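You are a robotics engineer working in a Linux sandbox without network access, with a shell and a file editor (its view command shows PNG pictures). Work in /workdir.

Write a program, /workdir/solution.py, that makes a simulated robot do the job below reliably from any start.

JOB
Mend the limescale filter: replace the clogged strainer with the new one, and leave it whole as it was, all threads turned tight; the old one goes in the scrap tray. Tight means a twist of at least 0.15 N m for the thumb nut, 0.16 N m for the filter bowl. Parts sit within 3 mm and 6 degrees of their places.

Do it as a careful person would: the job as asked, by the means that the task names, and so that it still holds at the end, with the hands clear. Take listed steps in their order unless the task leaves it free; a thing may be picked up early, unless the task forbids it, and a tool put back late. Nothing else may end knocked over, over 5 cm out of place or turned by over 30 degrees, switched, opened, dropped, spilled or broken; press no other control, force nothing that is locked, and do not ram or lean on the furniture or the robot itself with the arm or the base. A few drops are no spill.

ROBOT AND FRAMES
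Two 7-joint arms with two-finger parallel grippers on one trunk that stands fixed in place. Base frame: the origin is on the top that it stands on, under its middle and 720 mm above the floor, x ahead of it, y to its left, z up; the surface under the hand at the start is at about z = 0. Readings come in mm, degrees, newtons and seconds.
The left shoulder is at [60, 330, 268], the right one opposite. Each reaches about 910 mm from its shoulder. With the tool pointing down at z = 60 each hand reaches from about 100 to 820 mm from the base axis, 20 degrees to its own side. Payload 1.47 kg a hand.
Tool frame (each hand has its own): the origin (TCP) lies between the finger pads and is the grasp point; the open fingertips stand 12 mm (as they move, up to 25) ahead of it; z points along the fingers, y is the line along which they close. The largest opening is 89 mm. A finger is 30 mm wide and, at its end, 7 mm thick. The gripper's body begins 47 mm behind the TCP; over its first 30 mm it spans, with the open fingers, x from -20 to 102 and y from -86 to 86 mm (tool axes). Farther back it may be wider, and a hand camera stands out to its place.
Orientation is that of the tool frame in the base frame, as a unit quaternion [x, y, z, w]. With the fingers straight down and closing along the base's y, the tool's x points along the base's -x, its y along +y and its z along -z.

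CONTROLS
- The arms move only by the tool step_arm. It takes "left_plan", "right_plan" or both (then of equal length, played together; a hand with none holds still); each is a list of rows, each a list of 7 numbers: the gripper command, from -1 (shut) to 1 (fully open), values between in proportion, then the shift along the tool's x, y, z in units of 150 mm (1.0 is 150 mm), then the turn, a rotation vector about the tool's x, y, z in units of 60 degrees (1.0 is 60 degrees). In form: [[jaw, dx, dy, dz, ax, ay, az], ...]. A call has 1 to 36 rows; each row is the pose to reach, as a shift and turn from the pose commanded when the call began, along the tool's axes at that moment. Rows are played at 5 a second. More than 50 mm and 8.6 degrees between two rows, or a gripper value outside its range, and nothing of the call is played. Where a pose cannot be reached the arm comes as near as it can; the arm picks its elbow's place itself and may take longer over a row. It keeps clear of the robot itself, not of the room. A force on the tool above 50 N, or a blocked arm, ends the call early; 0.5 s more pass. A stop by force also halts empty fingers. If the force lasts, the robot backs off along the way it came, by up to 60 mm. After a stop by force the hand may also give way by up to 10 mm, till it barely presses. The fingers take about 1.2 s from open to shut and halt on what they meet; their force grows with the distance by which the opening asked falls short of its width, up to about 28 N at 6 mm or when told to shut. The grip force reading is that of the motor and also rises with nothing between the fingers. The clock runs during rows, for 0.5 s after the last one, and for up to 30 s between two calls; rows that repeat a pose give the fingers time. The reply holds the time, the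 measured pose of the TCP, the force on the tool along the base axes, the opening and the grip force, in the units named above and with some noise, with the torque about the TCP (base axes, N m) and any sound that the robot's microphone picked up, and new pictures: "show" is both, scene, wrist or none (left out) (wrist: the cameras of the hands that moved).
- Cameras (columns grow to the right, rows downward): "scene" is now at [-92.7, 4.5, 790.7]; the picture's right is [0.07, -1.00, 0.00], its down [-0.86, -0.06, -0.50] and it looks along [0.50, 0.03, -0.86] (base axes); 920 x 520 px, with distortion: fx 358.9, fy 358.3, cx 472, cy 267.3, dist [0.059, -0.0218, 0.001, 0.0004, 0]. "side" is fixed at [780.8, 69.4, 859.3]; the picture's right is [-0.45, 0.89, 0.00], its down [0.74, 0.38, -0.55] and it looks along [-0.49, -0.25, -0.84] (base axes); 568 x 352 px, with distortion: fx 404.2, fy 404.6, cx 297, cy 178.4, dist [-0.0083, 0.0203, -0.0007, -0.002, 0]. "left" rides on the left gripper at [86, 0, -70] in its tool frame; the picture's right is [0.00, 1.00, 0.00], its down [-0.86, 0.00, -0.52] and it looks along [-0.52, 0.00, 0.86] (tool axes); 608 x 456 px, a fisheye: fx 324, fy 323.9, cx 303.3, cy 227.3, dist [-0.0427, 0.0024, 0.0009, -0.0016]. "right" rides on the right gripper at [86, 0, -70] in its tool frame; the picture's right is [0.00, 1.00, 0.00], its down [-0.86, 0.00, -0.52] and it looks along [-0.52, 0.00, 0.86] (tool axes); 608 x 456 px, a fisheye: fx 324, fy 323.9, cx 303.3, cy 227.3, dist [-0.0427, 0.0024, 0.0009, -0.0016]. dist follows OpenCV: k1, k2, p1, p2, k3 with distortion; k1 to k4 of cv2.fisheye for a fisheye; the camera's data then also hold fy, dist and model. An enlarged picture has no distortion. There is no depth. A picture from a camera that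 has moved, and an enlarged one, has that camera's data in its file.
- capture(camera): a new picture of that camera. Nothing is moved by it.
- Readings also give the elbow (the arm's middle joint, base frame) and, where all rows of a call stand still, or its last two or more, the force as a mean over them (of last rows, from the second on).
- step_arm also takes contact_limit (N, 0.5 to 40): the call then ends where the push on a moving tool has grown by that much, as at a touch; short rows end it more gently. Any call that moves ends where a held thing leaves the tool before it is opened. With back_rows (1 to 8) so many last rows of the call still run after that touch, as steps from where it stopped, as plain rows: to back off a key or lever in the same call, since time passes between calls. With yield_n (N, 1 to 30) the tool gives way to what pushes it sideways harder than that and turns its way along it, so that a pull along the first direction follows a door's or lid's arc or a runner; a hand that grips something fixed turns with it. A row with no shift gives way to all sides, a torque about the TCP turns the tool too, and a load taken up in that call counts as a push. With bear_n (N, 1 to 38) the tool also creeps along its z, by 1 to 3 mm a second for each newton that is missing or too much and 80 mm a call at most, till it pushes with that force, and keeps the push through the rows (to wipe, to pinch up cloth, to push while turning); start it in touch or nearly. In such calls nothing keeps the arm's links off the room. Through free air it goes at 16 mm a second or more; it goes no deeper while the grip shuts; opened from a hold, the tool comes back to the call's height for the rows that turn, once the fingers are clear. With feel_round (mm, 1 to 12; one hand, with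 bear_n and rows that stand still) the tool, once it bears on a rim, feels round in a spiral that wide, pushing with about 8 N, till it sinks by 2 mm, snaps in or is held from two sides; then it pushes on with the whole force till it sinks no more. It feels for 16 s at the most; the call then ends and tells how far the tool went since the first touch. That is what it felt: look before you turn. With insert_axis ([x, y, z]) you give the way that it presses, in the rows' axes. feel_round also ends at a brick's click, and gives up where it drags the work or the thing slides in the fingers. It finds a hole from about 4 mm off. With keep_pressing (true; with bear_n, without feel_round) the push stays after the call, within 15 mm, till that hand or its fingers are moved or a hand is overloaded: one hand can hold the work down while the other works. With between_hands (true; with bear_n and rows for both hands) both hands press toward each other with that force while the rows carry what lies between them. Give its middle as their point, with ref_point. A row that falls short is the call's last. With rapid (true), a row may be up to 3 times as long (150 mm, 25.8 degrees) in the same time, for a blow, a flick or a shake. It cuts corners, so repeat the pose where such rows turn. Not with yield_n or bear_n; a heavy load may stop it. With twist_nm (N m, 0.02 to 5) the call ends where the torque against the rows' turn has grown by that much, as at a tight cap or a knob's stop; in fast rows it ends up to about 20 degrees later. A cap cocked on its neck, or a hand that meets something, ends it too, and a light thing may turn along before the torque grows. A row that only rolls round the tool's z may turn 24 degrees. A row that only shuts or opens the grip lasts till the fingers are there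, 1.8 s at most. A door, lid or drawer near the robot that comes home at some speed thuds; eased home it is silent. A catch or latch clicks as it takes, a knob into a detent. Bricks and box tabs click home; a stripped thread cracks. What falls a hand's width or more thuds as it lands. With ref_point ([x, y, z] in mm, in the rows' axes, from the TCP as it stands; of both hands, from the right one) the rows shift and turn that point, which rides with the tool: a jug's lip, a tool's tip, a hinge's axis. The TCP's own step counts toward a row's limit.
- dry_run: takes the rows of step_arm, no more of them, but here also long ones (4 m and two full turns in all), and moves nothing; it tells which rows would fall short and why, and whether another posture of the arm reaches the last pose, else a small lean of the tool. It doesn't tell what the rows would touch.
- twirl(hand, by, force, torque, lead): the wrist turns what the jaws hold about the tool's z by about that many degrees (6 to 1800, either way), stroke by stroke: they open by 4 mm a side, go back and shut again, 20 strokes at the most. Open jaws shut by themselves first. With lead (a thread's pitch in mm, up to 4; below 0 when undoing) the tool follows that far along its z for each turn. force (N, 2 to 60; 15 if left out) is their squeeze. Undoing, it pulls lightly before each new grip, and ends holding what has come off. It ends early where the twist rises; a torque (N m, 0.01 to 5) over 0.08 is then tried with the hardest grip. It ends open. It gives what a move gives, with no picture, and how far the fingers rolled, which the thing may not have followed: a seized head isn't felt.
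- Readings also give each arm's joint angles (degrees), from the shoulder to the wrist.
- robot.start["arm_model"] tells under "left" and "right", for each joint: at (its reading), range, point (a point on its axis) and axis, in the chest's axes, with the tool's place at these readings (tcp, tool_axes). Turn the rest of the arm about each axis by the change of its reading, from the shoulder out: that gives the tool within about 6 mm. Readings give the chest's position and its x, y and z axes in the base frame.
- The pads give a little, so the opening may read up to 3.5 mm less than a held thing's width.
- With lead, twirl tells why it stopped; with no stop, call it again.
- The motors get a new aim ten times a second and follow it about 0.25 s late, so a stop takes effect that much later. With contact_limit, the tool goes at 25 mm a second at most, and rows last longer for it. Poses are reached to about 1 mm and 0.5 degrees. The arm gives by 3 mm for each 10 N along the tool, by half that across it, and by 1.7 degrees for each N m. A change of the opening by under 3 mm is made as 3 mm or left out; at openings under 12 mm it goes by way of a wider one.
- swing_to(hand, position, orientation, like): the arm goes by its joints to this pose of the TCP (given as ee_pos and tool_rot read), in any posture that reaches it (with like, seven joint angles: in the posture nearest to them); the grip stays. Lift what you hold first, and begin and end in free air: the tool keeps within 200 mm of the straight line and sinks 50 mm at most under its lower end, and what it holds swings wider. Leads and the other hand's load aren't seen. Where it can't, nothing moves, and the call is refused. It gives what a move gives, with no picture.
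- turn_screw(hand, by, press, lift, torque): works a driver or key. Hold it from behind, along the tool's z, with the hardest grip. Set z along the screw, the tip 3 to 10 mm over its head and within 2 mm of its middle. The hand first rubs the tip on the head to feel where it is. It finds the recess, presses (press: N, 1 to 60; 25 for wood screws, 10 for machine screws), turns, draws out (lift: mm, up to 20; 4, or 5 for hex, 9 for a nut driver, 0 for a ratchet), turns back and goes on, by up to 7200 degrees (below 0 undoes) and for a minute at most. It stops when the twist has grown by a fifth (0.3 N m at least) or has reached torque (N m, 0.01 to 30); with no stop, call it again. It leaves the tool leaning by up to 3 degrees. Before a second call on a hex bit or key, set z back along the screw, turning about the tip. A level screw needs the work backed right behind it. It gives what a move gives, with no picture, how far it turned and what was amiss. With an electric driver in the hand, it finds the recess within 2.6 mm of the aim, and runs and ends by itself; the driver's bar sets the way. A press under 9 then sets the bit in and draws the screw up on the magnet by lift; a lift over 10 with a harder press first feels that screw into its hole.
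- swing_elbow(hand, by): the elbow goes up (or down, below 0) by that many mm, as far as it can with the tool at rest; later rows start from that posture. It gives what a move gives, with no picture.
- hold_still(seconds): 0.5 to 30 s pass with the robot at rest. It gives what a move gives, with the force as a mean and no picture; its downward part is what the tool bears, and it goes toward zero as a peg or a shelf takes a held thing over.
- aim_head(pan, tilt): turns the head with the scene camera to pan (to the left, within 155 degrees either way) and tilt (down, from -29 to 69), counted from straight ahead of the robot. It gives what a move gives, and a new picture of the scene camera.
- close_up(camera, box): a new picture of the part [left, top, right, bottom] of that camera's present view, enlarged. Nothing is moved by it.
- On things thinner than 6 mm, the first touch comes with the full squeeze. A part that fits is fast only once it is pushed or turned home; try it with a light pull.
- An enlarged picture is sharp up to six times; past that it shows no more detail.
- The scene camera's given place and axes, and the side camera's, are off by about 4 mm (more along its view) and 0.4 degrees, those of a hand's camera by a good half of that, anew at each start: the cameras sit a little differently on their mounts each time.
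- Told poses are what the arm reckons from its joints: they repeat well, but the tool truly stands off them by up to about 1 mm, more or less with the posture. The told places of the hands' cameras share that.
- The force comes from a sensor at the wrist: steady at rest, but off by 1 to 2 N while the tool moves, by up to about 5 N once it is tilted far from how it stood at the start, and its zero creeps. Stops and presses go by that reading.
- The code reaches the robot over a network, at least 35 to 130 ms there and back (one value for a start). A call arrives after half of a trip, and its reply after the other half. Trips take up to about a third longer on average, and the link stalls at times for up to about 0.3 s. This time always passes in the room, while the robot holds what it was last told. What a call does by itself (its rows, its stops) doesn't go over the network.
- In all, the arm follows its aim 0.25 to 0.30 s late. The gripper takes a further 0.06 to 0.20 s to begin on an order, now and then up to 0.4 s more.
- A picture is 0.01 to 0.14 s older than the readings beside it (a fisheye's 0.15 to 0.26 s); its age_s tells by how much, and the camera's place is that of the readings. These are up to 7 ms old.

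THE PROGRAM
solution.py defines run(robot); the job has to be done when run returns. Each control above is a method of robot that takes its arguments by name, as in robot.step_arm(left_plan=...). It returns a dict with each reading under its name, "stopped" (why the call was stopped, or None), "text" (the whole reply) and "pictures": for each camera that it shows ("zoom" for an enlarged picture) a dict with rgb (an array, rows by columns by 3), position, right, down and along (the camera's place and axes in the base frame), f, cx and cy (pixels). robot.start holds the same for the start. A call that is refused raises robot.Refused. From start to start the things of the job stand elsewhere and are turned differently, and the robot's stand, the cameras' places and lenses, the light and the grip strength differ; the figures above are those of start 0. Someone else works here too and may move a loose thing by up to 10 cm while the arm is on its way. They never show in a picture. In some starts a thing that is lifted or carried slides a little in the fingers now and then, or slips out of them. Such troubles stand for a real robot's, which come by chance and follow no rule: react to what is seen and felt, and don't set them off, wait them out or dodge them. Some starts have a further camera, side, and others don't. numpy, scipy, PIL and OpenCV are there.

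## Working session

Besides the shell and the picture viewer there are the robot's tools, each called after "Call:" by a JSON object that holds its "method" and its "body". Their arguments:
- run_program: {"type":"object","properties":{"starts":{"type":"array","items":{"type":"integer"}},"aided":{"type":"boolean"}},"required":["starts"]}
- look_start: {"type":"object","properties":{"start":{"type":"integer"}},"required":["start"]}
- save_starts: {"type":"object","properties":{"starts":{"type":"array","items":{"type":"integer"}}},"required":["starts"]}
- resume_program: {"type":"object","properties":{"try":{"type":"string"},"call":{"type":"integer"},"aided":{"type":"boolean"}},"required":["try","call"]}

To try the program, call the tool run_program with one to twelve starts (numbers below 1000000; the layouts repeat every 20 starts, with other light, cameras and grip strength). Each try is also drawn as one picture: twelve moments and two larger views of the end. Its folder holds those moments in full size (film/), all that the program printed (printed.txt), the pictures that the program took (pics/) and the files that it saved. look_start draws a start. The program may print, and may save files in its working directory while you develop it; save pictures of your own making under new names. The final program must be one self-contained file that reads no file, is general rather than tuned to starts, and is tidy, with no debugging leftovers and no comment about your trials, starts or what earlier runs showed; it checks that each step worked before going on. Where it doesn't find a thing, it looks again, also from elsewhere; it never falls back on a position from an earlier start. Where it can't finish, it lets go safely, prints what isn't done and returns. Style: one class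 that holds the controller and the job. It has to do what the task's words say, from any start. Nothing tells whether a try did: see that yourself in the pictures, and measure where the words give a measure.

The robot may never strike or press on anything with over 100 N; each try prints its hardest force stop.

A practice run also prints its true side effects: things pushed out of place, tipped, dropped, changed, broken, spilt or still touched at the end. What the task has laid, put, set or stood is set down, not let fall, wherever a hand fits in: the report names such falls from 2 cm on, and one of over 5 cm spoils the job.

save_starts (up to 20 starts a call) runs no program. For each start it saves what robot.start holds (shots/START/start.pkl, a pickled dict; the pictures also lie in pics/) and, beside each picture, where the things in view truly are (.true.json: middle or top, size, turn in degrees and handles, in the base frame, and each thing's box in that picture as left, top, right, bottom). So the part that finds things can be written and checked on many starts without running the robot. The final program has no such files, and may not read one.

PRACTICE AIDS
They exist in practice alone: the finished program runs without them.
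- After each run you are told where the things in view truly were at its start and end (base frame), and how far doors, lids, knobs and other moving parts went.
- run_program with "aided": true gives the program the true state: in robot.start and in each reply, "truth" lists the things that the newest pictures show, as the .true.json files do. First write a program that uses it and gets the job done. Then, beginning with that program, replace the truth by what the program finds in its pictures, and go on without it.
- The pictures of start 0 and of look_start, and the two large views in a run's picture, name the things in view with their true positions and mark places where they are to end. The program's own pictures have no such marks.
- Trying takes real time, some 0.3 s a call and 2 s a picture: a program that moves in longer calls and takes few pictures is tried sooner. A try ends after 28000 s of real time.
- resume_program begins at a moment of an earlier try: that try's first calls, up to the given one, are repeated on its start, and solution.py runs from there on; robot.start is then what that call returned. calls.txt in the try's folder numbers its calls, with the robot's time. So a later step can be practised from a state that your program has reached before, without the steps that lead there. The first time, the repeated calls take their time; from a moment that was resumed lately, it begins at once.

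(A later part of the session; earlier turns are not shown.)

```bash
cd /workdir && wc -l dev/main.py && sed -n 1,420p dev/main.py
```

```text
1092 dev/main.py
"""Mend the limescale filter: swap its clogged strainer for the new one and close it up tight.

Lengths are in mm and angles in degrees. A hand pose is [x, y, z, yaw, lean]: yaw is the
direction of the tool's x (the camera's side), lean its tilt about the line the fingers close on.
"""
from types import SimpleNamespace

import cv2
import numpy as np
from scipy.optimize import differential_evolution, least_squares
from scipy.spatial.transform import Rotation

SIDES = {'left': 1, 'right': -1}
FLIP = np.diag([1.0, -1.0, -1.0])
REACH = (235.0, 700.0)      # from the shoulder, with the fingers straight down
ROLL = 150.0                # the wrist's roll, either way from its middle
GIVE = 0.3                  # of the arm along the tool, for each newton
ROD_TOP = 120.0
LOWEST_ON_ROD = 74.8        # TCP height at which the palm just clears the rod
TRAVEL_Z = 190.0
PARK_Z = 430.0
TUCKED = [125, 33, -170, 113, 0, 100, 0]    # the left arm with its shoulder housing turned away
TRAY_FLOOR = 5.0
PLATE, PIPES = (65, 50, 7), (58, 10, 23)    # of the filter head: half length, half width, height
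CELL = 5.0                  # of the map of the table
MAP_MIDDLE, MAP_HALF = np.array([350.0, 0.0]), 650.0
EDGE_BINS = 12
TRIES = 10

# How a thing looks from afar: rows of (colour class, height, inner radius, outer radius).
FILTER_LOOK = (('pale', 142, 0, 14), ('edge', 142, 15, 21), ('other', 98, 0, 24),
               ('black', 5, 38, 50), ('wood', 0, 86, 94), ('wood', 0, 94, 102))
HEAD_LOOK = (('warm', 26, 26, 32), ('other', 5, 38, 50), ('wood', 0, 86, 94), ('wood', 0, 94, 102))
SCRAP_LOOK = (('red', 22, 0, 60), ('red', 22, 52, 62), ('wood', 10, 90, 102))
SPARES_LOOK = (('hole', 27, 0, 4), ('white', 27, 9, 19), ('plain', 27, 12, 17),
               ('pale', 14, 30, 55), ('plain', 10, 30, 44), ('wood', 8, 70, 80),
               ('wood', 8, 80, 90))


class FilterMender:
    """The controller of the robot and the job it does. A step that fails raises RuntimeError."""

    def __init__(self, robot):
        self.robot = robot
        self.state = dict(robot.start)
        self.hand = 'right'
        self.aim = self.command = None      # the wanted pose; (position, axes) last commanded
        self.opening = 89.0
        self.lens = None                    # the hand camera in the tool's frame, as told
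        self.mount = np.zeros(6)            # its true shift and turn from there
        self.scale = 1.0                    # how much larger than told its lens shows things
        self.axis = self.scrap = self.spares = None
        self.head_yaw = 0
        self.cells = self.grid(MAP_MIDDLE, MAP_HALF, CELL)
        self.bare = self.grid([250, 0], 200, 10).reshape(-1, 3)
        self.margin = self.cells[..., 2]    # of each cell from the edge of the open table
        self.tried_spots, self.failed_poses = [], []
        self.held = None
        self.bowl = self.part('filter bowl', 'pale', 18.1, 116.3, 26, 10, pitch=2.0, turns=3)
        self.nut = self.part('thumb nut', 'green', 14.55, 12, 108, 10.5, pitch=1.25, turns=6)
        self.softener = self.part('softener cartridge', 'blue', 21.5, 22, 86, 16)
        self.carbon = self.part('carbon cartridge', 'black', 21.5, 22, 64, 16)
        self.spacer = self.part('spacer disc', 'yellow', 22.25, 8, 56, 6.5)
        self.old = self.part('clogged strainer', 'warm', 21.5, 22, 34, 14)
        self.new = self.part('new strainer', 'white', 21.5, 22, 34, 10)
        self.parts = [self.bowl, self.nut, self.softener, self.carbon, self.spacer,
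                      self.old, self.new]

    # ------------------------------------------------------------------ shapes

    def part(self, name, colour, radius, height, seat, depth, pitch=0.0, turns=0):
        """Describe a part: seat is the height of its foot in the filter, depth how far the
        fingertips reach below its top.

        Outline and look show it from above, profile and side_look as it lies on its side. Place
        is where it stands loose, last where to look if it goes astray; offset (of its top, in the
        tool's frame) and tilt tell how it sits in the fingers.
        """
        look = [(colour, height, 8, radius - 2), ('hole', height, 0, 5),
                ('edge', height, radius - 2, radius + 1), ('lit', height, radius + 8, radius + 14)]
        look += [('plain', height, 12, 17)] if colour in ('warm', 'white') else []
        side_look = [(colour, radius, 0, 12), ('other', radius, 0, 12), ('wood', radius, 34, 42)]
        girth, drums = radius, [(radius, 0, height)]
        if height > 100:
            outline = [self.lobes(radius - 1, 0), self.lobes(radius, -1, 108)]
            look = [(colour, height, 0, 16), ('edge', height, 16, 19), ('other', 80, 0, 26),
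                    ('other', 8, 0, 28), ('wood', 0, 38, 48)]
            side_look = [('cool', 30, 0, 24), ('cool', 30, 24, 44)]
            girth, drums = 30.0, [(29.5, 0, 10), (28.5, 10, 96), (radius, 102, height)]
        elif pitch:
            outline = [self.lobes(radius - 0.6, 0), self.lobes(radius, -0.6, 108),
                       self.ring(4.7, 0, count=16)]
        else:
            outline = [self.ring(radius - 0.6, 0), self.ring(radius, -0.6, 125, 32),
                       self.ring(6.15, 0, count=20), self.ring(-5.55, -0.6, 120, 12)]
        profile = [piece - [0, 0, height / 2] for r, low, high in drums for piece in (
            self.flanks(r, low, high), self.ring(r, low, 70, 10), self.ring(r, high, 70, 10))]
        return SimpleNamespace(
            name=name, colour=colour, radius=radius, height=height, seat=seat, depth=depth,
            pitch=pitch, turns=turns, girth=girth, outline=np.concatenate(outline), look=look,
            profile=np.concatenate(profile), side_look=side_look,
            place=None, last=None, offset=None, tilt=0.0)

    @staticmethod
    def ring(radius, z, reach=180, count=48):
        """Short pieces of a level circle, within reach degrees of the side facing the camera."""
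        angle = np.radians((np.arange(count)[:, None] + 0.5) * 2 * reach / count - reach + [-1, 1])
        return np.stack([radius * np.cos(angle), radius * np.sin(angle), z + 0 * angle], -1)

    @staticmethod
    def lobes(radius, z, reach=180):
        """Short pieces of the outline of a ten-lobed grip: each flute's floor and rising side."""
        angle = np.radians(np.arange(-reach, reach, 36)[:, None] + np.linspace(0, 18, 5))
        radius = radius * np.array([0.92, 0.917, 0.92, 0.957, 1])
        line = np.stack([radius * np.cos(angle), radius * np.sin(angle), z + 0 * angle], -1)
        return np.stack([line[:, :-1], line[:, 1:]], 2).reshape(-1, 2, 3)

    @staticmethod
    def flanks(radius, low, high, count=6):
        """Short pieces of the two sides of an upright cylinder."""
        z = np.linspace(low, high, count + 1)
        return np.array([[[0, side * radius, z[i]], [0, side * radius, z[i + 1]]]
                         for i in range(count) for side in (1, -1)])

    @staticmethod
    def grid(middle, half, step):
        ticks = np.arange(-half, half + step / 2, step)
        x, y = np.meshgrid(middle[0] + ticks, middle[1] + ticks, indexing='ij')
        return np.dstack([x, y, 0 * x])

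    @staticmethod
    def apart(a, b):
        """Level distance between points."""
        return np.linalg.norm(np.asarray(a)[..., :2] - np.asarray(b)[..., :2], axis=-1)

    @staticmethod
    def attitude(yaw, lean=0.0):
        return Rotation.from_euler('ZY', [yaw, -lean], degrees=True).as_matrix() @ FLIP

    @staticmethod
    def fingertip(gap):
        """How far the fingertips stand ahead of the TCP: they swing on 55 mm links."""
        return np.sqrt(55 ** 2 - (gap / 2 - 9.035) ** 2) - 30.04

    # ------------------------------------------------------------------ moving

    def call(self, control, **arguments):
        reply = getattr(self.robot, control)(**arguments)
        self.state.update(reply)
        return reply

    def read(self, name):
        return np.array(self.state[f'{self.hand}_{name}'], float)

    def tool_axes(self):
        return Rotation.from_quat(self.read('tool_rot')).as_matrix()

    def shoulder(self, hand):
        point = self.robot.start['arm_model'][hand]['point'][1]
        return self.state['chest position'] + point @ np.array(self.state['chest axes'])

    def bearing(self, point):
        """The yaw at which the wrist is in the middle of its roll over this point."""
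        x, y = np.asarray(point)[:2] - self.shoulder(self.hand)[:2]
        return np.degrees(np.arctan2(y, x))

    def roll(self, pose):
        return pose[3] - self.bearing(pose)

    def idle_hand(self):
        return 'left' if self.hand == 'right' else 'right'

    def measured_pose(self):
        position, axes = self.read('ee_pos'), self.tool_axes()
        wrist = self.bearing(position) + self.read('joint angles')[6] * SIDES[self.hand]
        yaw = np.degrees(np.arctan2(axes[0, 1], -axes[1, 1]))
        lean = np.degrees(np.arctan2(axes[2, 0], -axes[2, 2]))
        return np.array([*position, wrist + (yaw - wrist + 180) % 360 - 180, lean])

    def use(self, hand):
        self.hand = hand
        self.aim = self.measured_pose()
        self.command = (self.read('ee_pos'), self.tool_axes())

    def path(self, goals, step, turn, roll):
        """The poses, a row apart, that lead through the goals (None keeps a value)."""
        path = [self.aim]
        for goal in goals:
            start, end = path[-1], path[-1].copy()
            for index, value in enumerate(goal):
                end[index] = end[index] if value is None else value
            shift, angle = np.linalg.norm((end - start)[:3]), np.linalg.norm((end - start)[3:])
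            only_rolls = shift < 2 and max(abs(start[4]), abs(end[4])) < 0.01
            rows = max(shift / step, angle / (roll if only_rolls else min(roll, turn)), 1)
            path += list(np.linspace(start, end, int(np.ceil(rows)) + 1)[1:])
        return path[1:]

    def plan(self, poses):
        """The poses as rows, counted from the pose that the arm was last told."""
        origin, axes = self.command
        rows, last = [], np.zeros(3)
        for pose in poses:
            turn = Rotation.from_matrix(axes.T @ self.attitude(*pose[3:])).as_rotvec(degrees=True)
            if np.linalg.norm(turn - last) > 180:
                turn -= 360 * turn / np.linalg.norm(turn)
            last = turn
            shift = (pose[:3] - origin) @ axes
            rows.append(np.r_[self.opening / 44.5 - 1, shift / 150, turn / 60].tolist())
        return {f'{self.hand}_plan': rows}

    def reaches(self, *goals):
        reply = self.robot.dry_run(**self.plan(self.path(goals, 100, 40, 40)))
        return 'fall short' not in reply['text']

    def go(self, *goals, step=40.0, roll=23.5, rest=0, **options):
        """Move through the goals; return why the move stopped, if it did."""
        poses = self.path(goals, step, 8.0, roll)
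        poses += poses[-1:] * rest
        for first in range(0, len(poses), 36):
            stopped = self.play(poses[first:first + 36], options)
            if stopped:
                return stopped
        if rest:
            self.trim()
        return None

    def play(self, poses, options):
        """Play the poses in one call, and keep track of what the arm was last told."""
        stopped = self.call('step_arm', **self.plan(poses), **options)['stopped']
        measured, aim = self.measured_pose(), poses[-1].copy()
        if stopped:
            line = np.linspace([self.aim, *poses[:-1]], poses, 100).reshape(-1, 5)
            aim = line[np.linalg.norm(line - measured, axis=1).argmin()]
        if 'bear_n' in options:
            aim[2] = measured[2]
        miss = np.abs(measured - aim).max()
        give = [0, 0, 0 if stopped else GIVE * options.get('bear_n', 0)]
        self.aim, self.command = aim, (aim[:3] - give, self.attitude(*aim[3:]))
        if miss > 4:
            self.use(self.hand)
        if self.held and not self.grips(self.held):
            raise RuntimeError(f'the {self.held.name} slipped out of the fingers')
        if not options if stopped else miss > 12:
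            raise RuntimeError(stopped or 'the arm fell short of its pose')
        return stopped

    def trim(self):
        """At rest in free air, let the readings correct the reckoned command by half."""
        origin, axes = self.command
        error = Rotation.from_matrix(axes.T @ self.tool_axes()).as_rotvec()
        self.command = ((origin + self.read('ee_pos')) / 2,
                        axes @ Rotation.from_rotvec(error / 2).as_matrix())

    def to_height(self, z, **options):
        return self.go([None, None, z], **options)

    def rise(self, z):
        """Draw the hand up to this height at least, and set it upright once it is clear."""
        self.go([None, None, max(self.aim[2], TRAVEL_Z)], [None, None, None, None, 0],
                [None, None, max(self.aim[2], z)], step=20)

    def set_jaws(self, opening):
        self.opening = opening
        self.go([])

    def grips(self, part):
        return abs(self.read('finger_gap') - (2 * part.radius - 0.8)) < 3

    def safe_height(self):
        """The height at which the hand, and all that hangs from it, clears the work."""
        hanging = self.held.offset[2] + self.held.height if self.held else 0
        return max(TRAVEL_Z, ROD_TOP + 14 + hanging)

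    def route(self, pose):
        """Rise to a safe height, cross over, and come down.

        The wrist does a long roll at the end of the crossing that is farther from the idle arm.
        """
        up, over = ([*end[:2], max(self.safe_height(), end[2]), end[3], 0]
                    for end in (self.aim, pose))
        roll = self.roll(over) - self.roll(up)
        if abs(roll) < 70:
            return [up[:3], [*over[:4], pose[4]], pose]
        idle = self.shoulder(self.idle_hand())
        if self.apart(up, idle) > self.apart(over, idle):
            return [up[:3], up, [*up[:3], up[3] + roll], [*over[:4], pose[4]], pose]
        return [up[:3], [*over[:3], over[3] - roll, 0], over, [*over[:4], pose[4]], pose]

    def travel(self, pose, rest=1):
        """Go to the pose by a safe route; feel the way down, and out to the table's far edges."""
        clear = self.safe_height() - 20
        low = pose[2] < clear
        outlying = self.margin_at(pose) < min(130, self.apart(pose, self.axis) / 2 - 25)
        stopped = self.go(*self.route([*pose[:2], max(pose[2], clear), *pose[3:]]),
                          rest=0 if low else rest, **({'contact_limit': 10} if outlying else {}))
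        if stopped or low and self.go(pose, step=5, rest=rest, contact_limit=6):
            raise RuntimeError('something is in the way of the hand')

    def roll_limit(self, way):
        """The farthest yaw that the wrist can roll to here: way 1 undoes a thread, -1 tightens."""
        yaws = np.linspace(self.bearing(self.aim) + way * ROLL, self.aim[3], 10)
        return next((yaw for yaw in yaws if self.reaches([None, None, None, yaw])), self.aim[3])

    def park(self, hand, swing, posture=None):
        """Put an empty hand up beside its shoulder, out of the head camera's view."""
        self.use(hand)
        shoulder, yaw = self.shoulder(hand), swing * SIDES[hand]
        if self.aim[2] < PARK_Z - 20:
            span = min(self.apart(self.aim, shoulder), 540)
            self.go([*(shoulder + self.attitude(self.bearing(self.aim))[:, 0] * span)[:2], PARK_Z])
        position = [*(shoulder + self.attitude(yaw)[:, 0] * 280)[:2].tolist(), PARK_Z]
        try:
            self.call('swing_to', hand=hand, position=position,
                      orientation=Rotation.from_matrix(self.attitude(yaw)).as_quat().tolist(),
                      like=posture or [-swing, -30, 0, 110, 0, 100, 0])
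        except self.robot.Refused:
            self.travel([*position, yaw, 0])

    # ------------------------------------------------------------------ pictures

    @staticmethod
    def project(picture, points):
        axes = np.array([picture['right'], picture['down'], picture['along']])
        seen = (np.asarray(points, float) - picture['position']) @ axes.T
        xy = seen[..., :2] / np.maximum(seen[..., 2:], 1.0)
        k = picture.get('dist')
        if k is not None:
            r = np.linalg.norm(xy, axis=-1, keepdims=True) + 1e-9
            if picture.get('model') == 'fisheye':
                xy = xy * np.arctan(r) / r * np.polyval([*k[::-1], 1], np.arctan(r) ** 2)
            else:
                xy = xy * np.polyval([k[4], k[1], k[0], 1], np.minimum(r * r, 2.5))
        return xy * [picture['f'], picture.get('fy', picture['f'])] + [picture['cx'], picture['cy']]

    def sample(self, picture, image, points):
        """The image's values where the points appear; zero outside of it."""
        column, row = np.moveaxis(np.rint(self.project(picture, points)).astype(int), -1, 0)
        inside = (column >= 0) & (column < image.shape[1]) & (row >= 0) & (row < image.shape[0])
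        return image[row * inside, column * inside] * inside

    @staticmethod
    def remount(picture, axes, mount):
        """The picture with its camera shifted and turned on the tool whose axes are given."""
        turn = axes @ Rotation.from_rotvec(mount[3:6], degrees=True).as_matrix() @ axes.T
        moved = {key: turn @ picture[key] for key in ('right', 'down', 'along')}
        return {**picture, **moved, 'position': picture['position'] + axes @ mount[:3]}

    def wide_view(self):
        picture = self.call('capture', camera=self.hand)['pictures'][self.hand]
        axes = self.tool_axes()
        self.lens = {**picture, **{key: picture[key] @ axes for key in ('right', 'down', 'along')},
                     'position': (picture['position'] - self.read('ee_pos')) @ axes}
        return self.remount(picture, axes, self.mount)

    def close_view(self, point, half):
        """An enlarged picture of what lies within half of the point."""
        axes = self.tool_axes()
        point = (point - self.read('ee_pos')) @ axes
        half = self.lens['f'] * half / np.linalg.norm(point - self.lens['position'])
        size = np.array(self.lens['rgb'].shape[1::-1])
        half = min(half, size.min() / 2)
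        middle = np.clip(self.project(self.lens, point), half, size - half)
        box = np.r_[middle - half, middle + half].astype(int).tolist()
        picture = self.call('close_up', camera=self.hand, box=box)['pictures']['zoom']
        return self.remount(picture, axes, self.mount)

    def colours(self, picture):
        """Masks of the colour classes, judged against the table's wood in the same picture."""
        if 'colours' in picture:
            return picture['colours']
        logs = np.log(cv2.GaussianBlur(picture['rgb'].astype(np.float32), (0, 0), 0.8) + 8)
        red, light, blue = np.moveaxis(logs, -1, 0)
        hue = np.degrees(np.arctan2(light - blue, red - light))
        chroma = np.hypot(light - blue, red - light)
        table = np.array([self.sample(picture, image, self.bare) for image in (hue, chroma, light)])
        table = table[:, (np.abs(table[0] - 60) < 30) & (table[1] > 0.25) & (table[2] > 4)]
        wood = np.median(table, axis=1) if table.size else (60, 0.55, 5)
        off, rich, bright = hue - wood[0], chroma / wood[1], light - wood[2]
        woody = ((np.abs(off + 2) < 14) & (bright > -1.5) & (rich < 1.7)
                 & (rich > 0.74 - np.clip(bright, 0, 0.16)))
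        steps = cv2.morphologyEx(logs, cv2.MORPH_GRADIENT, np.ones((3, 3))).max(-1)
        pits = cv2.morphologyEx(light, cv2.MORPH_BLACKHAT, np.ones((31, 31)))
        black = (bright < -0.35) & ~woody & (rich < 0.9)
        picture['colours'] = dict(
            wood=woody, other=~woody, black=black, lit=~black,
            edge=steps > 0.1, plain=steps < 0.2, hole=pits > 0.35,
            red=(np.abs(hue) < 25) & (chroma > 0.45),
            yellow=(off > 9) & (off < 50) & (rich > 1.05),
            green=(np.abs(hue - 145) < 45) & (chroma > 0.12) & ~black,
            blue=(hue < -90) & (chroma > 0.2),
            warm=(np.abs(off - 5) < 30) & (rich > 0.5) & (bright > -1.2),
            cool=((red - light < wood[1] * np.cos(np.radians(wood[0])) - 0.21)
                  & (rich < 0.62) & (bright > -0.6)),
            pale=(rich < 0.62) & (bright > -0.5),
            white=(rich < 0.55) & (bright > -0.6))
        return picture['colours']

    def locate(self, picture, look, middle, half, step=2.0, taken=()):
        """The places within half of the middle that best match a look, as (score, place)."""
        grid = self.grid(middle, half, step) + [0, 0, middle[2]]
        score = self.margin_at(grid) > -50
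        for post in (self.state['chest position'], *map(self.shoulder, SIDES)):
            score &= self.apart(grid, post) > 100
        for place in taken:
            score &= self.apart(grid, place) > 33
        for colour, z, inner, outer in look:
            view = self.sample(picture, self.colours(picture)[colour], grid + [0, 0, z])
            radius = self.apart(self.grid([0, 0], step * np.ceil(outer / step), step), [0, 0])
            kernel = ((radius >= inner) & (radius <= outer)).astype(np.float32)
            share = cv2.filter2D(view.astype(np.float32), -1, kernel / kernel.sum())
            score = score * share
        found = []
        for _ in range(5):
            best = np.unravel_index(score.argmax(), score.shape)
            found.append((score[best], grid[best]))
            score = score * (self.apart(grid, grid[best]) > 30)
        return found

    @staticmethod
    def edge_gaps(picture):
```

```bash
cd /workdir && sed -n 420,800p dev/main.py
```

```text
    def edge_gaps(picture):
        """For each direction, every pixel's distance from the nearest edge running that way."""
        if 'gaps' not in picture:
            smooth = cv2.GaussianBlur(picture['rgb'].astype(np.float32) * 8, (0, 0), 1.3)
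            dx, dy = cv2.Sobel(smooth, -1, 1, 0), cv2.Sobel(smooth, -1, 0, 1)
            strongest = np.hypot(dx, dy).argmax(2)[..., None]
            dx, dy = (np.take_along_axis(d, strongest, 2)[..., 0] for d in (dx, dy))
            grain = float(np.median(np.hypot(dx, dy)))
            edges = cv2.Canny(dx.astype(np.int16), dy.astype(np.int16), 1.8 * grain, 3.5 * grain,
                              L2gradient=True) > 0
            normal = np.arctan2(dy, dx)
            picture['gaps'] = np.array([cv2.distanceTransform(
                (~edges | (np.abs(np.cos(normal - way)) > 0.33)).astype(np.uint8), cv2.DIST_L2, 5)
                for way in np.arange(EDGE_BINS) * np.pi / EDGE_BINS])
        return picture['gaps']

    def fit(self, picture, outline, origin, shift, tilt=(0, 0), spin=0, size=0, frame=None):
        """Lay an outline on the picture's edges, searching the given spans round the origin.

        Spans are along and about the frame's axes (x to the camera and z up, if none is given).
        The result's match is the share of the outline that lies on an edge.
        """
        origin = np.asarray(origin, float)
        sight = picture['position'] - origin
        if frame is None:
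            frame = Rotation.from_euler('z', np.arctan2(sight[1], sight[0])).as_matrix()
        gaps = self.edge_gaps(picture)

        def misses(trials):
            turns = frame @ Rotation.from_euler('XYZ', trials[:, 3:6], degrees=True).as_matrix()
            turns = turns * (self.scale + trials[:, 6, None, None])
            points = outline.reshape(-1, 3) @ turns.transpose(0, 2, 1)
            pixels = self.project(picture, points + (origin + trials[:, :3] @ frame.T)[:, None])
            column, row = np.rint((pixels[:, ::2] + pixels[:, 1::2]) / 2).astype(int).T
            across, down = (pixels[:, 1::2] - pixels[:, ::2]).T
            way = np.rint(np.arctan2(down, across) * EDGE_BINS / np.pi).astype(int) % EDGE_BINS
            inside = (column >= 0) & (column < gaps.shape[2]) & (row >= 0) & (row < gaps.shape[1])
            gap = np.where(inside, gaps[way, row * inside, column * inside], 99)
            return np.minimum(gap, 99) * np.linalg.norm(sight) / picture['f']

        def cost(trials):
            square = misses(trials.T * spans) ** 2
            return -(1 / (1 + square / 0.06) + 1 / (1 + square / 1.5)).mean(0)

        spans = np.array([*shift, *tilt, spin, size], float)
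        best = spans * differential_evolution(
            cost, [(-1, 1)] * 7, init=np.random.default_rng(0).uniform(-1, 1, (150, 7)),
            maxiter=70, tol=2e-3, recombination=0.9, vectorized=True, updating='deferred',
            polish=False, seed=0).x
        up = frame @ Rotation.from_euler('XY', best[3:5], degrees=True).apply([0, 0, 1])
        return SimpleNamespace(point=origin + frame @ best[:3], tilt=best[3:5], up=up,
                               size=self.scale + best[6], match=(misses(best[None]) < 0.35).mean())

    def fit_part(self, picture, part, top, shift, **spans):
        """Find the part's top face near the given point; None if it isn't there."""
        found = self.fit(picture, part.outline, top, shift, spin=20 * bool(part.pitch), **spans)
        return found if found.match > 0.45 else None

    def fit_loose(self, picture, part, top, shift, enough):
        """Find the top face of a loose part: level, or else leaning on something."""
        level = self.fit_part(picture, part, top, shift)
        if part is self.bowl or level and level.match > enough:
            return level
        leaning = self.fit_part(picture, part, top + [0, 0, 2], shift, tilt=(25, 25))
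        return leaning if leaning and leaning.match > (level.match if level else 0.5) else level

    def has_colour(self, picture, part, top):
        """Whether the top face or, if that glares, the wall has the part's colour and no other."""
        face = top + self.ring(part.radius * 0.7, 0)[:, 0]
        wall = top + self.ring(part.radius, -part.height / 2 if part.height < 30 else -5)[:, 0]
        wall = wall[np.argsort(self.apart(wall, picture['position']))[:16]]

        def shows(colour, points):
            return self.sample(picture, self.colours(picture)[colour], points).mean() > 0.3

        rivals = (('blue', face), ('blue', wall), ('black', face), ('yellow', face))
        return ((shows(part.colour, face) or shows(part.colour, wall))
                and not any(shows(*rival) for rival in rivals if rival[0] != part.colour))

    # ------------------------------------------------------------------ the table

    def survey(self):
        """Find the filter and both trays, map the open table and choose the arm to work with."""
        looks = dict(axis=FILTER_LOOK, scrap=SCRAP_LOOK, spares=SPARES_LOOK)
        wood = np.zeros(self.cells.shape[:2], bool)
        for swing, pan in ((45, 0), (85, 25), (70, -25)):
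            for hand in SIDES:
                self.park(hand, swing)
            pictures = [self.call('aim_head', pan=pan, tilt=62)['pictures']['scene']]
            wood |= self.sample(pictures[0], self.colours(pictures[0])['wood'], self.cells)
            if pan and 'side' in self.robot.start['pictures']:
                pictures.append(self.call('capture', camera='side')['pictures']['side'])
            for name, look in list(looks.items()):
                score, place = max((self.locate(picture, look, [*MAP_MIDDLE, 0], 480, 3.0)[0]
                                    for picture in pictures), key=lambda found: found[0])
                if score > 0.3:
                    setattr(self, name, place)
                    del looks[name]
            if not looks:
                self.map_table(wood, pictures[0]['position'])
                self.choose_arm()
                self.new.place = self.new.last = self.spares + [0, 0, TRAY_FLOOR]
                return
        raise RuntimeError('the filter and both trays are not all in sight')

    def choose_arm(self):
        """Work with the arm that keeps farther from the ends of its reach; tuck the other away."""
        spans = {hand: self.apart([self.axis, self.scrap, self.spares], self.shoulder(hand))
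                 for hand in SIDES}
        strain = {hand: max(np.maximum(REACH[0] - span, span - REACH[1]) + [60, 0, 0])
                  for hand, span in spans.items()}
        hand = min(strain, key=strain.get)
        if hand == 'right' and min(spans['left']) < 280:
            self.park('left', 45, TUCKED)
        self.use(hand)

    def map_table(self, wood, eye):
        """Measure each cell's distance from the edge of the open table, negative beyond it."""
        self.bare = self.cells[wood & (self.apart(self.cells, self.axis) < 400)]
        behind = self.axis + (self.axis - eye) * 150 / (eye[2] - 150)
        for middle, radius in ((self.axis, 90), (self.scrap, 98), (self.spares, 88),
                               ((self.axis + behind) / 2, 48), (behind, 36)):
            wood = wood | (self.apart(self.cells, middle) < radius)
        table = cv2.morphologyEx(wood.astype(np.uint8), cv2.MORPH_CLOSE, np.ones((3, 3)))
        table = cv2.morphologyEx(table, cv2.MORPH_OPEN,
                                 cv2.getStructuringElement(cv2.MORPH_ELLIPSE, (23, 23)))
        self.margin = CELL * (cv2.distanceTransform(table, cv2.DIST_L2, 5)
                              - cv2.distanceTransform(1 - table, cv2.DIST_L2, 5))

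    def margin_at(self, points):
        cell = np.rint((np.asarray(points)[..., :2] - self.cells[0, 0, :2]) / CELL).astype(int)
        return self.margin[tuple(np.moveaxis(np.clip(cell, 0, len(self.margin) - 1), -1, 0))]

    def loose_parts(self, but):
        return [part for part in self.parts if part.place is not None and part is not but]

    def free_spot(self, part):
        """The nearest place to the filter with room for the part and for the hand round it."""
        tall = part is self.bowl
        span = self.apart(self.cells, self.shoulder(self.hand))
        keep_off = [(self.axis, 175 if tall else 130), (self.state['chest position'], 190),
                    (self.scrap, 160 if tall else 127), (self.spares, 160 if tall else 122)]
        keep_off += [(self.shoulder(self.idle_hand()), 270)]
        keep_off += [(spot, 60) for spot in self.tried_spots]
        keep_off += [(other.place, 150 if tall or other is self.bowl else 80)
                     for other in self.loose_parts(part)]
        room = np.min([self.apart(self.cells, point) - distance for point, distance in keep_off]
                      + [self.margin - 80, span - REACH[0] - 30, REACH[1] - 30 - span], axis=0)
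        merit = 20 * np.minimum(room, 0) - self.apart(self.cells, self.axis)
        self.tried_spots.append(self.cells[np.unravel_index(merit.argmax(), merit.shape)])
        return self.tried_spots[-1].copy()

    def crowding(self, pose, part, point):
        """By how much the hand, open round the part at this point, lacks room."""
        jaw = part.radius + 7
        boxes = (((-15, 15), (jaw, jaw + 8), (22, 22)), ((-15, 15), (jaw, jaw + 22), (-10, -10)),
                 ((-15, 15), (jaw, 86), (-40, -40)), ((-20, 20), (0, 86), (-47, -77)),
                 ((20, 102), (0, 45), (-47, -77)), ((-50, 115), (0, 50), (-90, -200)),
                 ((-65, 65), (0, 65), (-220, -320)))
        hull = np.concatenate([np.stack(np.meshgrid(*(np.linspace(*span, 4) for span in box)), -1)
                               .reshape(-1, 3) for box in boxes])
        hull = pose[:3] + np.r_[hull, hull * [1, -1, 1]] @ self.attitude(*pose[3:]).T
        things = [(other.place, other.girth, other.height) for other in self.loose_parts(part)]
        if self.apart(point, self.axis) > 30:
            things += [(self.axis, 33, 30), (self.axis, 23, ROD_TOP)]
        things += [(self.state['chest position'], 40, 200), (self.shoulder(self.hand), 70, 300),
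                   (self.shoulder(self.idle_hand()), 100, 600)]
        room = [np.maximum(self.apart(hull, middle) - radius, hull[:, 2] - height)
                for middle, radius, height in things]
        room += [np.maximum(np.abs(self.apart(hull, tray) - 59) - 11, hull[:, 2] - rim)
                 for tray, rim in ((self.scrap, 26), (self.spares, 16))
                 if self.apart(point, tray) > 20]
        room += [(np.abs((hull - self.axis) @ self.attitude(self.head_yaw)) - box).max(1)
                 for box in (PLATE, PIPES)]
        room = np.min([*room, self.margin_at(hull) + hull[:, 2] / 2.2], axis=1)
        return (np.maximum(20 - room, 0) + 5 * np.clip(3 - room, 0, 6)).sum()

    def likeness_to_failures(self, pose):
        return sum(np.exp(-(self.apart(pose, failed) / 40) ** 2 - ((pose[4] - failed[4]) / 20) ** 2
                          - 4 * np.sin(np.radians(pose[3] - failed[3])) ** 2)
                   for failed in self.failed_poses)

    def pose_at(self, point, offset, part, leans=(0,), rolls=range(-135, 136, 15)):
        """The best hand pose in reach that brings a point of the tool's frame to this point."""
        options = []
        for lean in leans:
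            for roll in rolls:
                yaw = self.bearing(point) + roll
                axes = self.attitude(yaw, lean)
                pose = np.array([*(point - axes @ offset), yaw, lean])
                span = self.apart(pose[:3] - 200 * axes[:, 2], self.shoulder(self.hand))
                change = abs(roll - self.roll(self.aim))
                cost = (20 * max(REACH[0] - span, span - REACH[1], 0) + 20 * abs(lean)
                        + 4 * self.crowding(pose, part, point)
                        + 2000 * self.likeness_to_failures(pose)
                        + 30 * (change > 10) + 0.15 * change + 0.05 * abs(roll))
                options.append((cost, pose))
        for _, pose in sorted(options, key=lambda option: option[0])[:30]:
            if self.reaches(*self.route(pose)):
                return pose
        raise RuntimeError(f'the place for the {part.name} is out of reach')

    # ------------------------------------------------------------------ finding things

    def stand_over(self, place, z=TRAVEL_Z):
        self.travel(self.pose_at(np.array([*place[:2], z]), np.zeros(3), self.new), rest=2)

    def outlooks(self, place):
        """Wide pictures of the surroundings of a place: first from here, then from elsewhere."""
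        yield self.wide_view()
        shoulder = self.shoulder(self.hand)
        for side, roll in ((0, -70), (0, 110), (130, 20), (-130, 20), (260, -110), (-260, 70)):
            spot = place + self.attitude(self.bearing(place))[:, 1] * side - shoulder
            span = np.linalg.norm(spot[:2])
            spot = shoulder + spot * np.clip(span, REACH[0] + 60, REACH[1] - 80) / span
            pose = [*spot[:2], 340 if side else 270, self.bearing(spot) + roll, 0]
            self.rise(270)
            if self.reaches(*self.route(pose)):
                self.travel(pose, rest=2)
                yield self.wide_view()

    def relocate(self, look, place, name):
        """Find the filter or a tray anew, round the place where it last was."""
        for picture in self.outlooks(place):
            score, found = self.locate(picture, look, place, 200)[0]
            if score > 0.12:
                return found
        raise RuntimeError(f'the {name} is not in sight')

    def find_scrap_tray(self):
        self.stand_over(self.scrap)
        self.scrap = self.relocate(SCRAP_LOOK, self.scrap, 'scrap tray')
        return self.scrap

    def find_head_yaw(self):
        """How the head's oblong plate is turned: the way in which it covers the least wood."""
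        picture = self.wide_view()
        plate = (self.grid([0, 0], 1, 0.05) - [0, 0, 1]) * PLATE
        return min(range(0, 180, 2), key=lambda yaw: self.sample(
            picture, self.colours(picture)['wood'], self.axis + plate @ self.attitude(yaw).T).sum())

    def calibrate(self):
        """Find the filter's axis and how the hand camera truly sits, from views of the knob."""
        top = self.bowl.seat + self.bowl.height
        self.mount, self.scale = np.zeros(6), 1.0
        self.stand_over(self.axis, 230)
        self.axis = self.relocate(FILTER_LOOK, self.axis, 'filter')
        self.stand_over(self.axis, 230)
        yaws = np.linspace(self.roll_limit(-1), self.roll_limit(1), 11)[[1, 5, 9, 9, 5, 1]]
        views = []
        for z, yaw in zip([230] * 3 + [165] * 3, yaws):
            if z < 200 and not views:
                break
            self.go([None, None, z, yaw], step=20, rest=3)
            picture = self.close_view(self.axis + [0, 0, top], 38)
            knob = self.fit_part(picture, self.bowl, self.axis + [0, 0, top], (14, 14, 0), size=0.1)
            if knob and knob.match > 0.7:
                views.append((picture, self.tool_axes(), knob))
        if len(views) < 5:
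            raise RuntimeError('the knob of the filter bowl is not in sight')

        def errors(guess):
            misses = [(self.project(self.remount(picture, axes, guess), [*guess[6:], top])
                       - self.project(picture, knob.point))
                      * np.linalg.norm(knob.point - picture['position']) / picture['f'] / 0.15
                      for picture, axes, knob in views]
            return np.concatenate([*misses, guess[:3] / 3, guess[3:6] / 0.25])

        result = least_squares(errors, [*self.mount, *self.axis[:2]], loss='soft_l1', f_scale=2)
        if np.abs(result.fun).max() > 6:
            raise RuntimeError('the views of the knob disagree')
        self.mount, self.axis = result.x[:6], np.append(result.x[6:], 0)
        self.scale = np.mean([knob.size * (1 - self.mount[2] / (picture['position'][2] - top))
                              for picture, _, knob in views])
        self.head_yaw = self.find_head_yaw()

    def sight_axis(self):
        """Measure the filter's axis from above it, following the filter if it has been moved."""
        outline = np.concatenate([
            self.ring(32.7, 24.8, 130, 30), self.ring(31.5, 26, 130, 30),
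            self.ring(25.5, 26, 70, 14), self.ring(24.9, 34, 100, 20),
            self.flanks(5, 88, 107), self.flanks(4, 110, 118, 4),
            self.ring(4, ROD_TOP - 1, 100, 10), self.ring(3, ROD_TOP, count=20)])
        for _ in range(3):
            picture = self.close_view(self.axis + [0, 0, 78], 58)
            head = self.fit(picture, outline, self.axis, (12, 12, 0))
            if head.match > 0.35:
                self.axis = head.point
                return picture
            self.axis = self.relocate(HEAD_LOOK, self.axis, 'filter head')
            self.stand_over(self.axis, self.safe_height())
        raise RuntimeError('the filter head is not in sight')

    def find_in_filter(self, part):
        """Look into the filter; the middle of the part's top if it is there, else None."""
        home = part.seat + part.height
        self.stand_over(self.axis)
        if part is self.bowl:
            top = self.axis + [0, 0, home + 4]
            found = self.fit_part(self.close_view(top, 38), part, top, (10, 10, 8))
            if found and self.apart(found.point, self.axis) > 2:
                self.axis = found.point * [1, 1, 0]
            return found and self.axis + [0, 0, found.point[2]]
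        picture = self.sight_axis()
        eye = picture['position']
        for rise in (0, 6) if part.pitch else (0, 12, (ROD_TOP - part.seat) / 2):
            found = self.fit_part(picture, part, self.axis + [0, 0, home + rise],
                                  (2, 1.5, rise + 4), tilt=(min(rise, 10),) * 2)
            if found:
                slope = (found.point[2] - eye[2]) / self.apart(eye, found.point)
                z = eye[2] + slope * self.apart(eye, self.axis)
                if z > home - 4:
                    return self.axis + [0, 0, z]
        return None

    def search(self, part):
        """Find a part that has gone astray, stand it up if need be, and come to rest above it."""
        for middle in [self.axis] if part.last is None else [part.last, self.axis]:
            for count, picture in enumerate(self.outlooks(middle)):
                place = self.spot_standing(picture, part)
                if place is None and count > 1 and (lying := self.spot_lying(picture, part)):
                    place = self.stand_up(part, *lying)
                top = None if place is None else self.hover(part, place)
                if top is not None:
                    return top
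        raise RuntimeError(f'the {part.name} is not in sight')

    def likely_places(self, picture, part, look, least):
        """The places in reach that have this look and aren't taken by something else."""
        taken = [self.axis] + [other.place for other in self.loose_parts(part)]
        found = self.locate(picture, look, self.aim[:3] * [1, 1, 0], 400, taken=taken)
        return [place for score, place in found
                if score > least and self.apart(place, self.shoulder(self.hand)) < REACH[1] + 120]

    def spot_standing(self, picture, part):
        """The place of the part, if the wide picture shows it standing."""
        for place in self.likely_places(picture, part, part.look, 0.03):
            top = place + [0, 0, part.height + 3]
            close = self.close_view(top, 50)
            found = self.fit_loose(close, part, top, (20, 20, 4), 0.45)
            if found and self.has_colour(close, part, found.point):
                return found.point - [0, 0, part.height]
        return None

    def spot_lying(self, picture, part):
        """The part's middle and the yaw its top faces, if the wide picture shows it toppled."""
        fits, eye = [], picture['position']
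        for place in self.likely_places(picture, part, part.side_look, 0.2):
            middle = place + [0, 0, part.girth]
            close = self.close_view(middle, part.height / 2 + 30)
            for yaw in range(0, 360 if part is self.bowl else 180, 30):
                frame = Rotation.align_vectors([self.attitude(yaw)[:, 0], eye - middle],
                                               [[0, 0, 1], [1, 0, 0]], [np.inf, 1])[0]
                fits.append(self.fit(close, part.profile, middle, (8, 12, 18), tilt=(18, 10),
                                     frame=frame.as_matrix()))
        found = max(fits, key=lambda fit: fit.match, default=None)
        if not found or found.match < (0.33 if part is self.bowl else 0.6):
            return None
        ends = found.point + np.outer([0.5, -0.5], found.up) * part.height - eye
        top, foot = eye + ends * (part.girth - eye[2]) / ends[:, 2:]
        return (top + foot) / 2, np.degrees(np.arctan2(top[1] - foot[1], top[0] - foot[0]))

    def hover(self, part, place):
        """Go above the place of a loose part; the middle of its top if it is there, else None."""
        top, part.place = place + [0, 0, part.height], None
        self.opening = 2 * part.radius + 14
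        self.travel(self.grasp_pose(part, top) + [0, 0, 50, 0, 0], rest=2)
        found = self.fit_loose(self.close_view(top, 42), part, top, (14, 14, 7), 0.75)
        if not found or found.match < 0.55:
            return None
        part.place = found.point - [0, 0, part.height]
        return found.point

    def sight_held(self):
        """Measure how the held part sits in the fingers."""
        part, origin, axes = self.held, self.read('ee_pos'), self.tool_axes()
        top = origin + axes @ part.offset
        frame = axes @ FLIP @ Rotation.from_euler('y', part.tilt, degrees=True).as_matrix()
        picture = self.close_view(top, 36)
        fits = [self.fit_part(picture, part, top, (span, 1.5, span), tilt=(0, 2.5 * span),
                              frame=frame) for span in (2, 10)]
```

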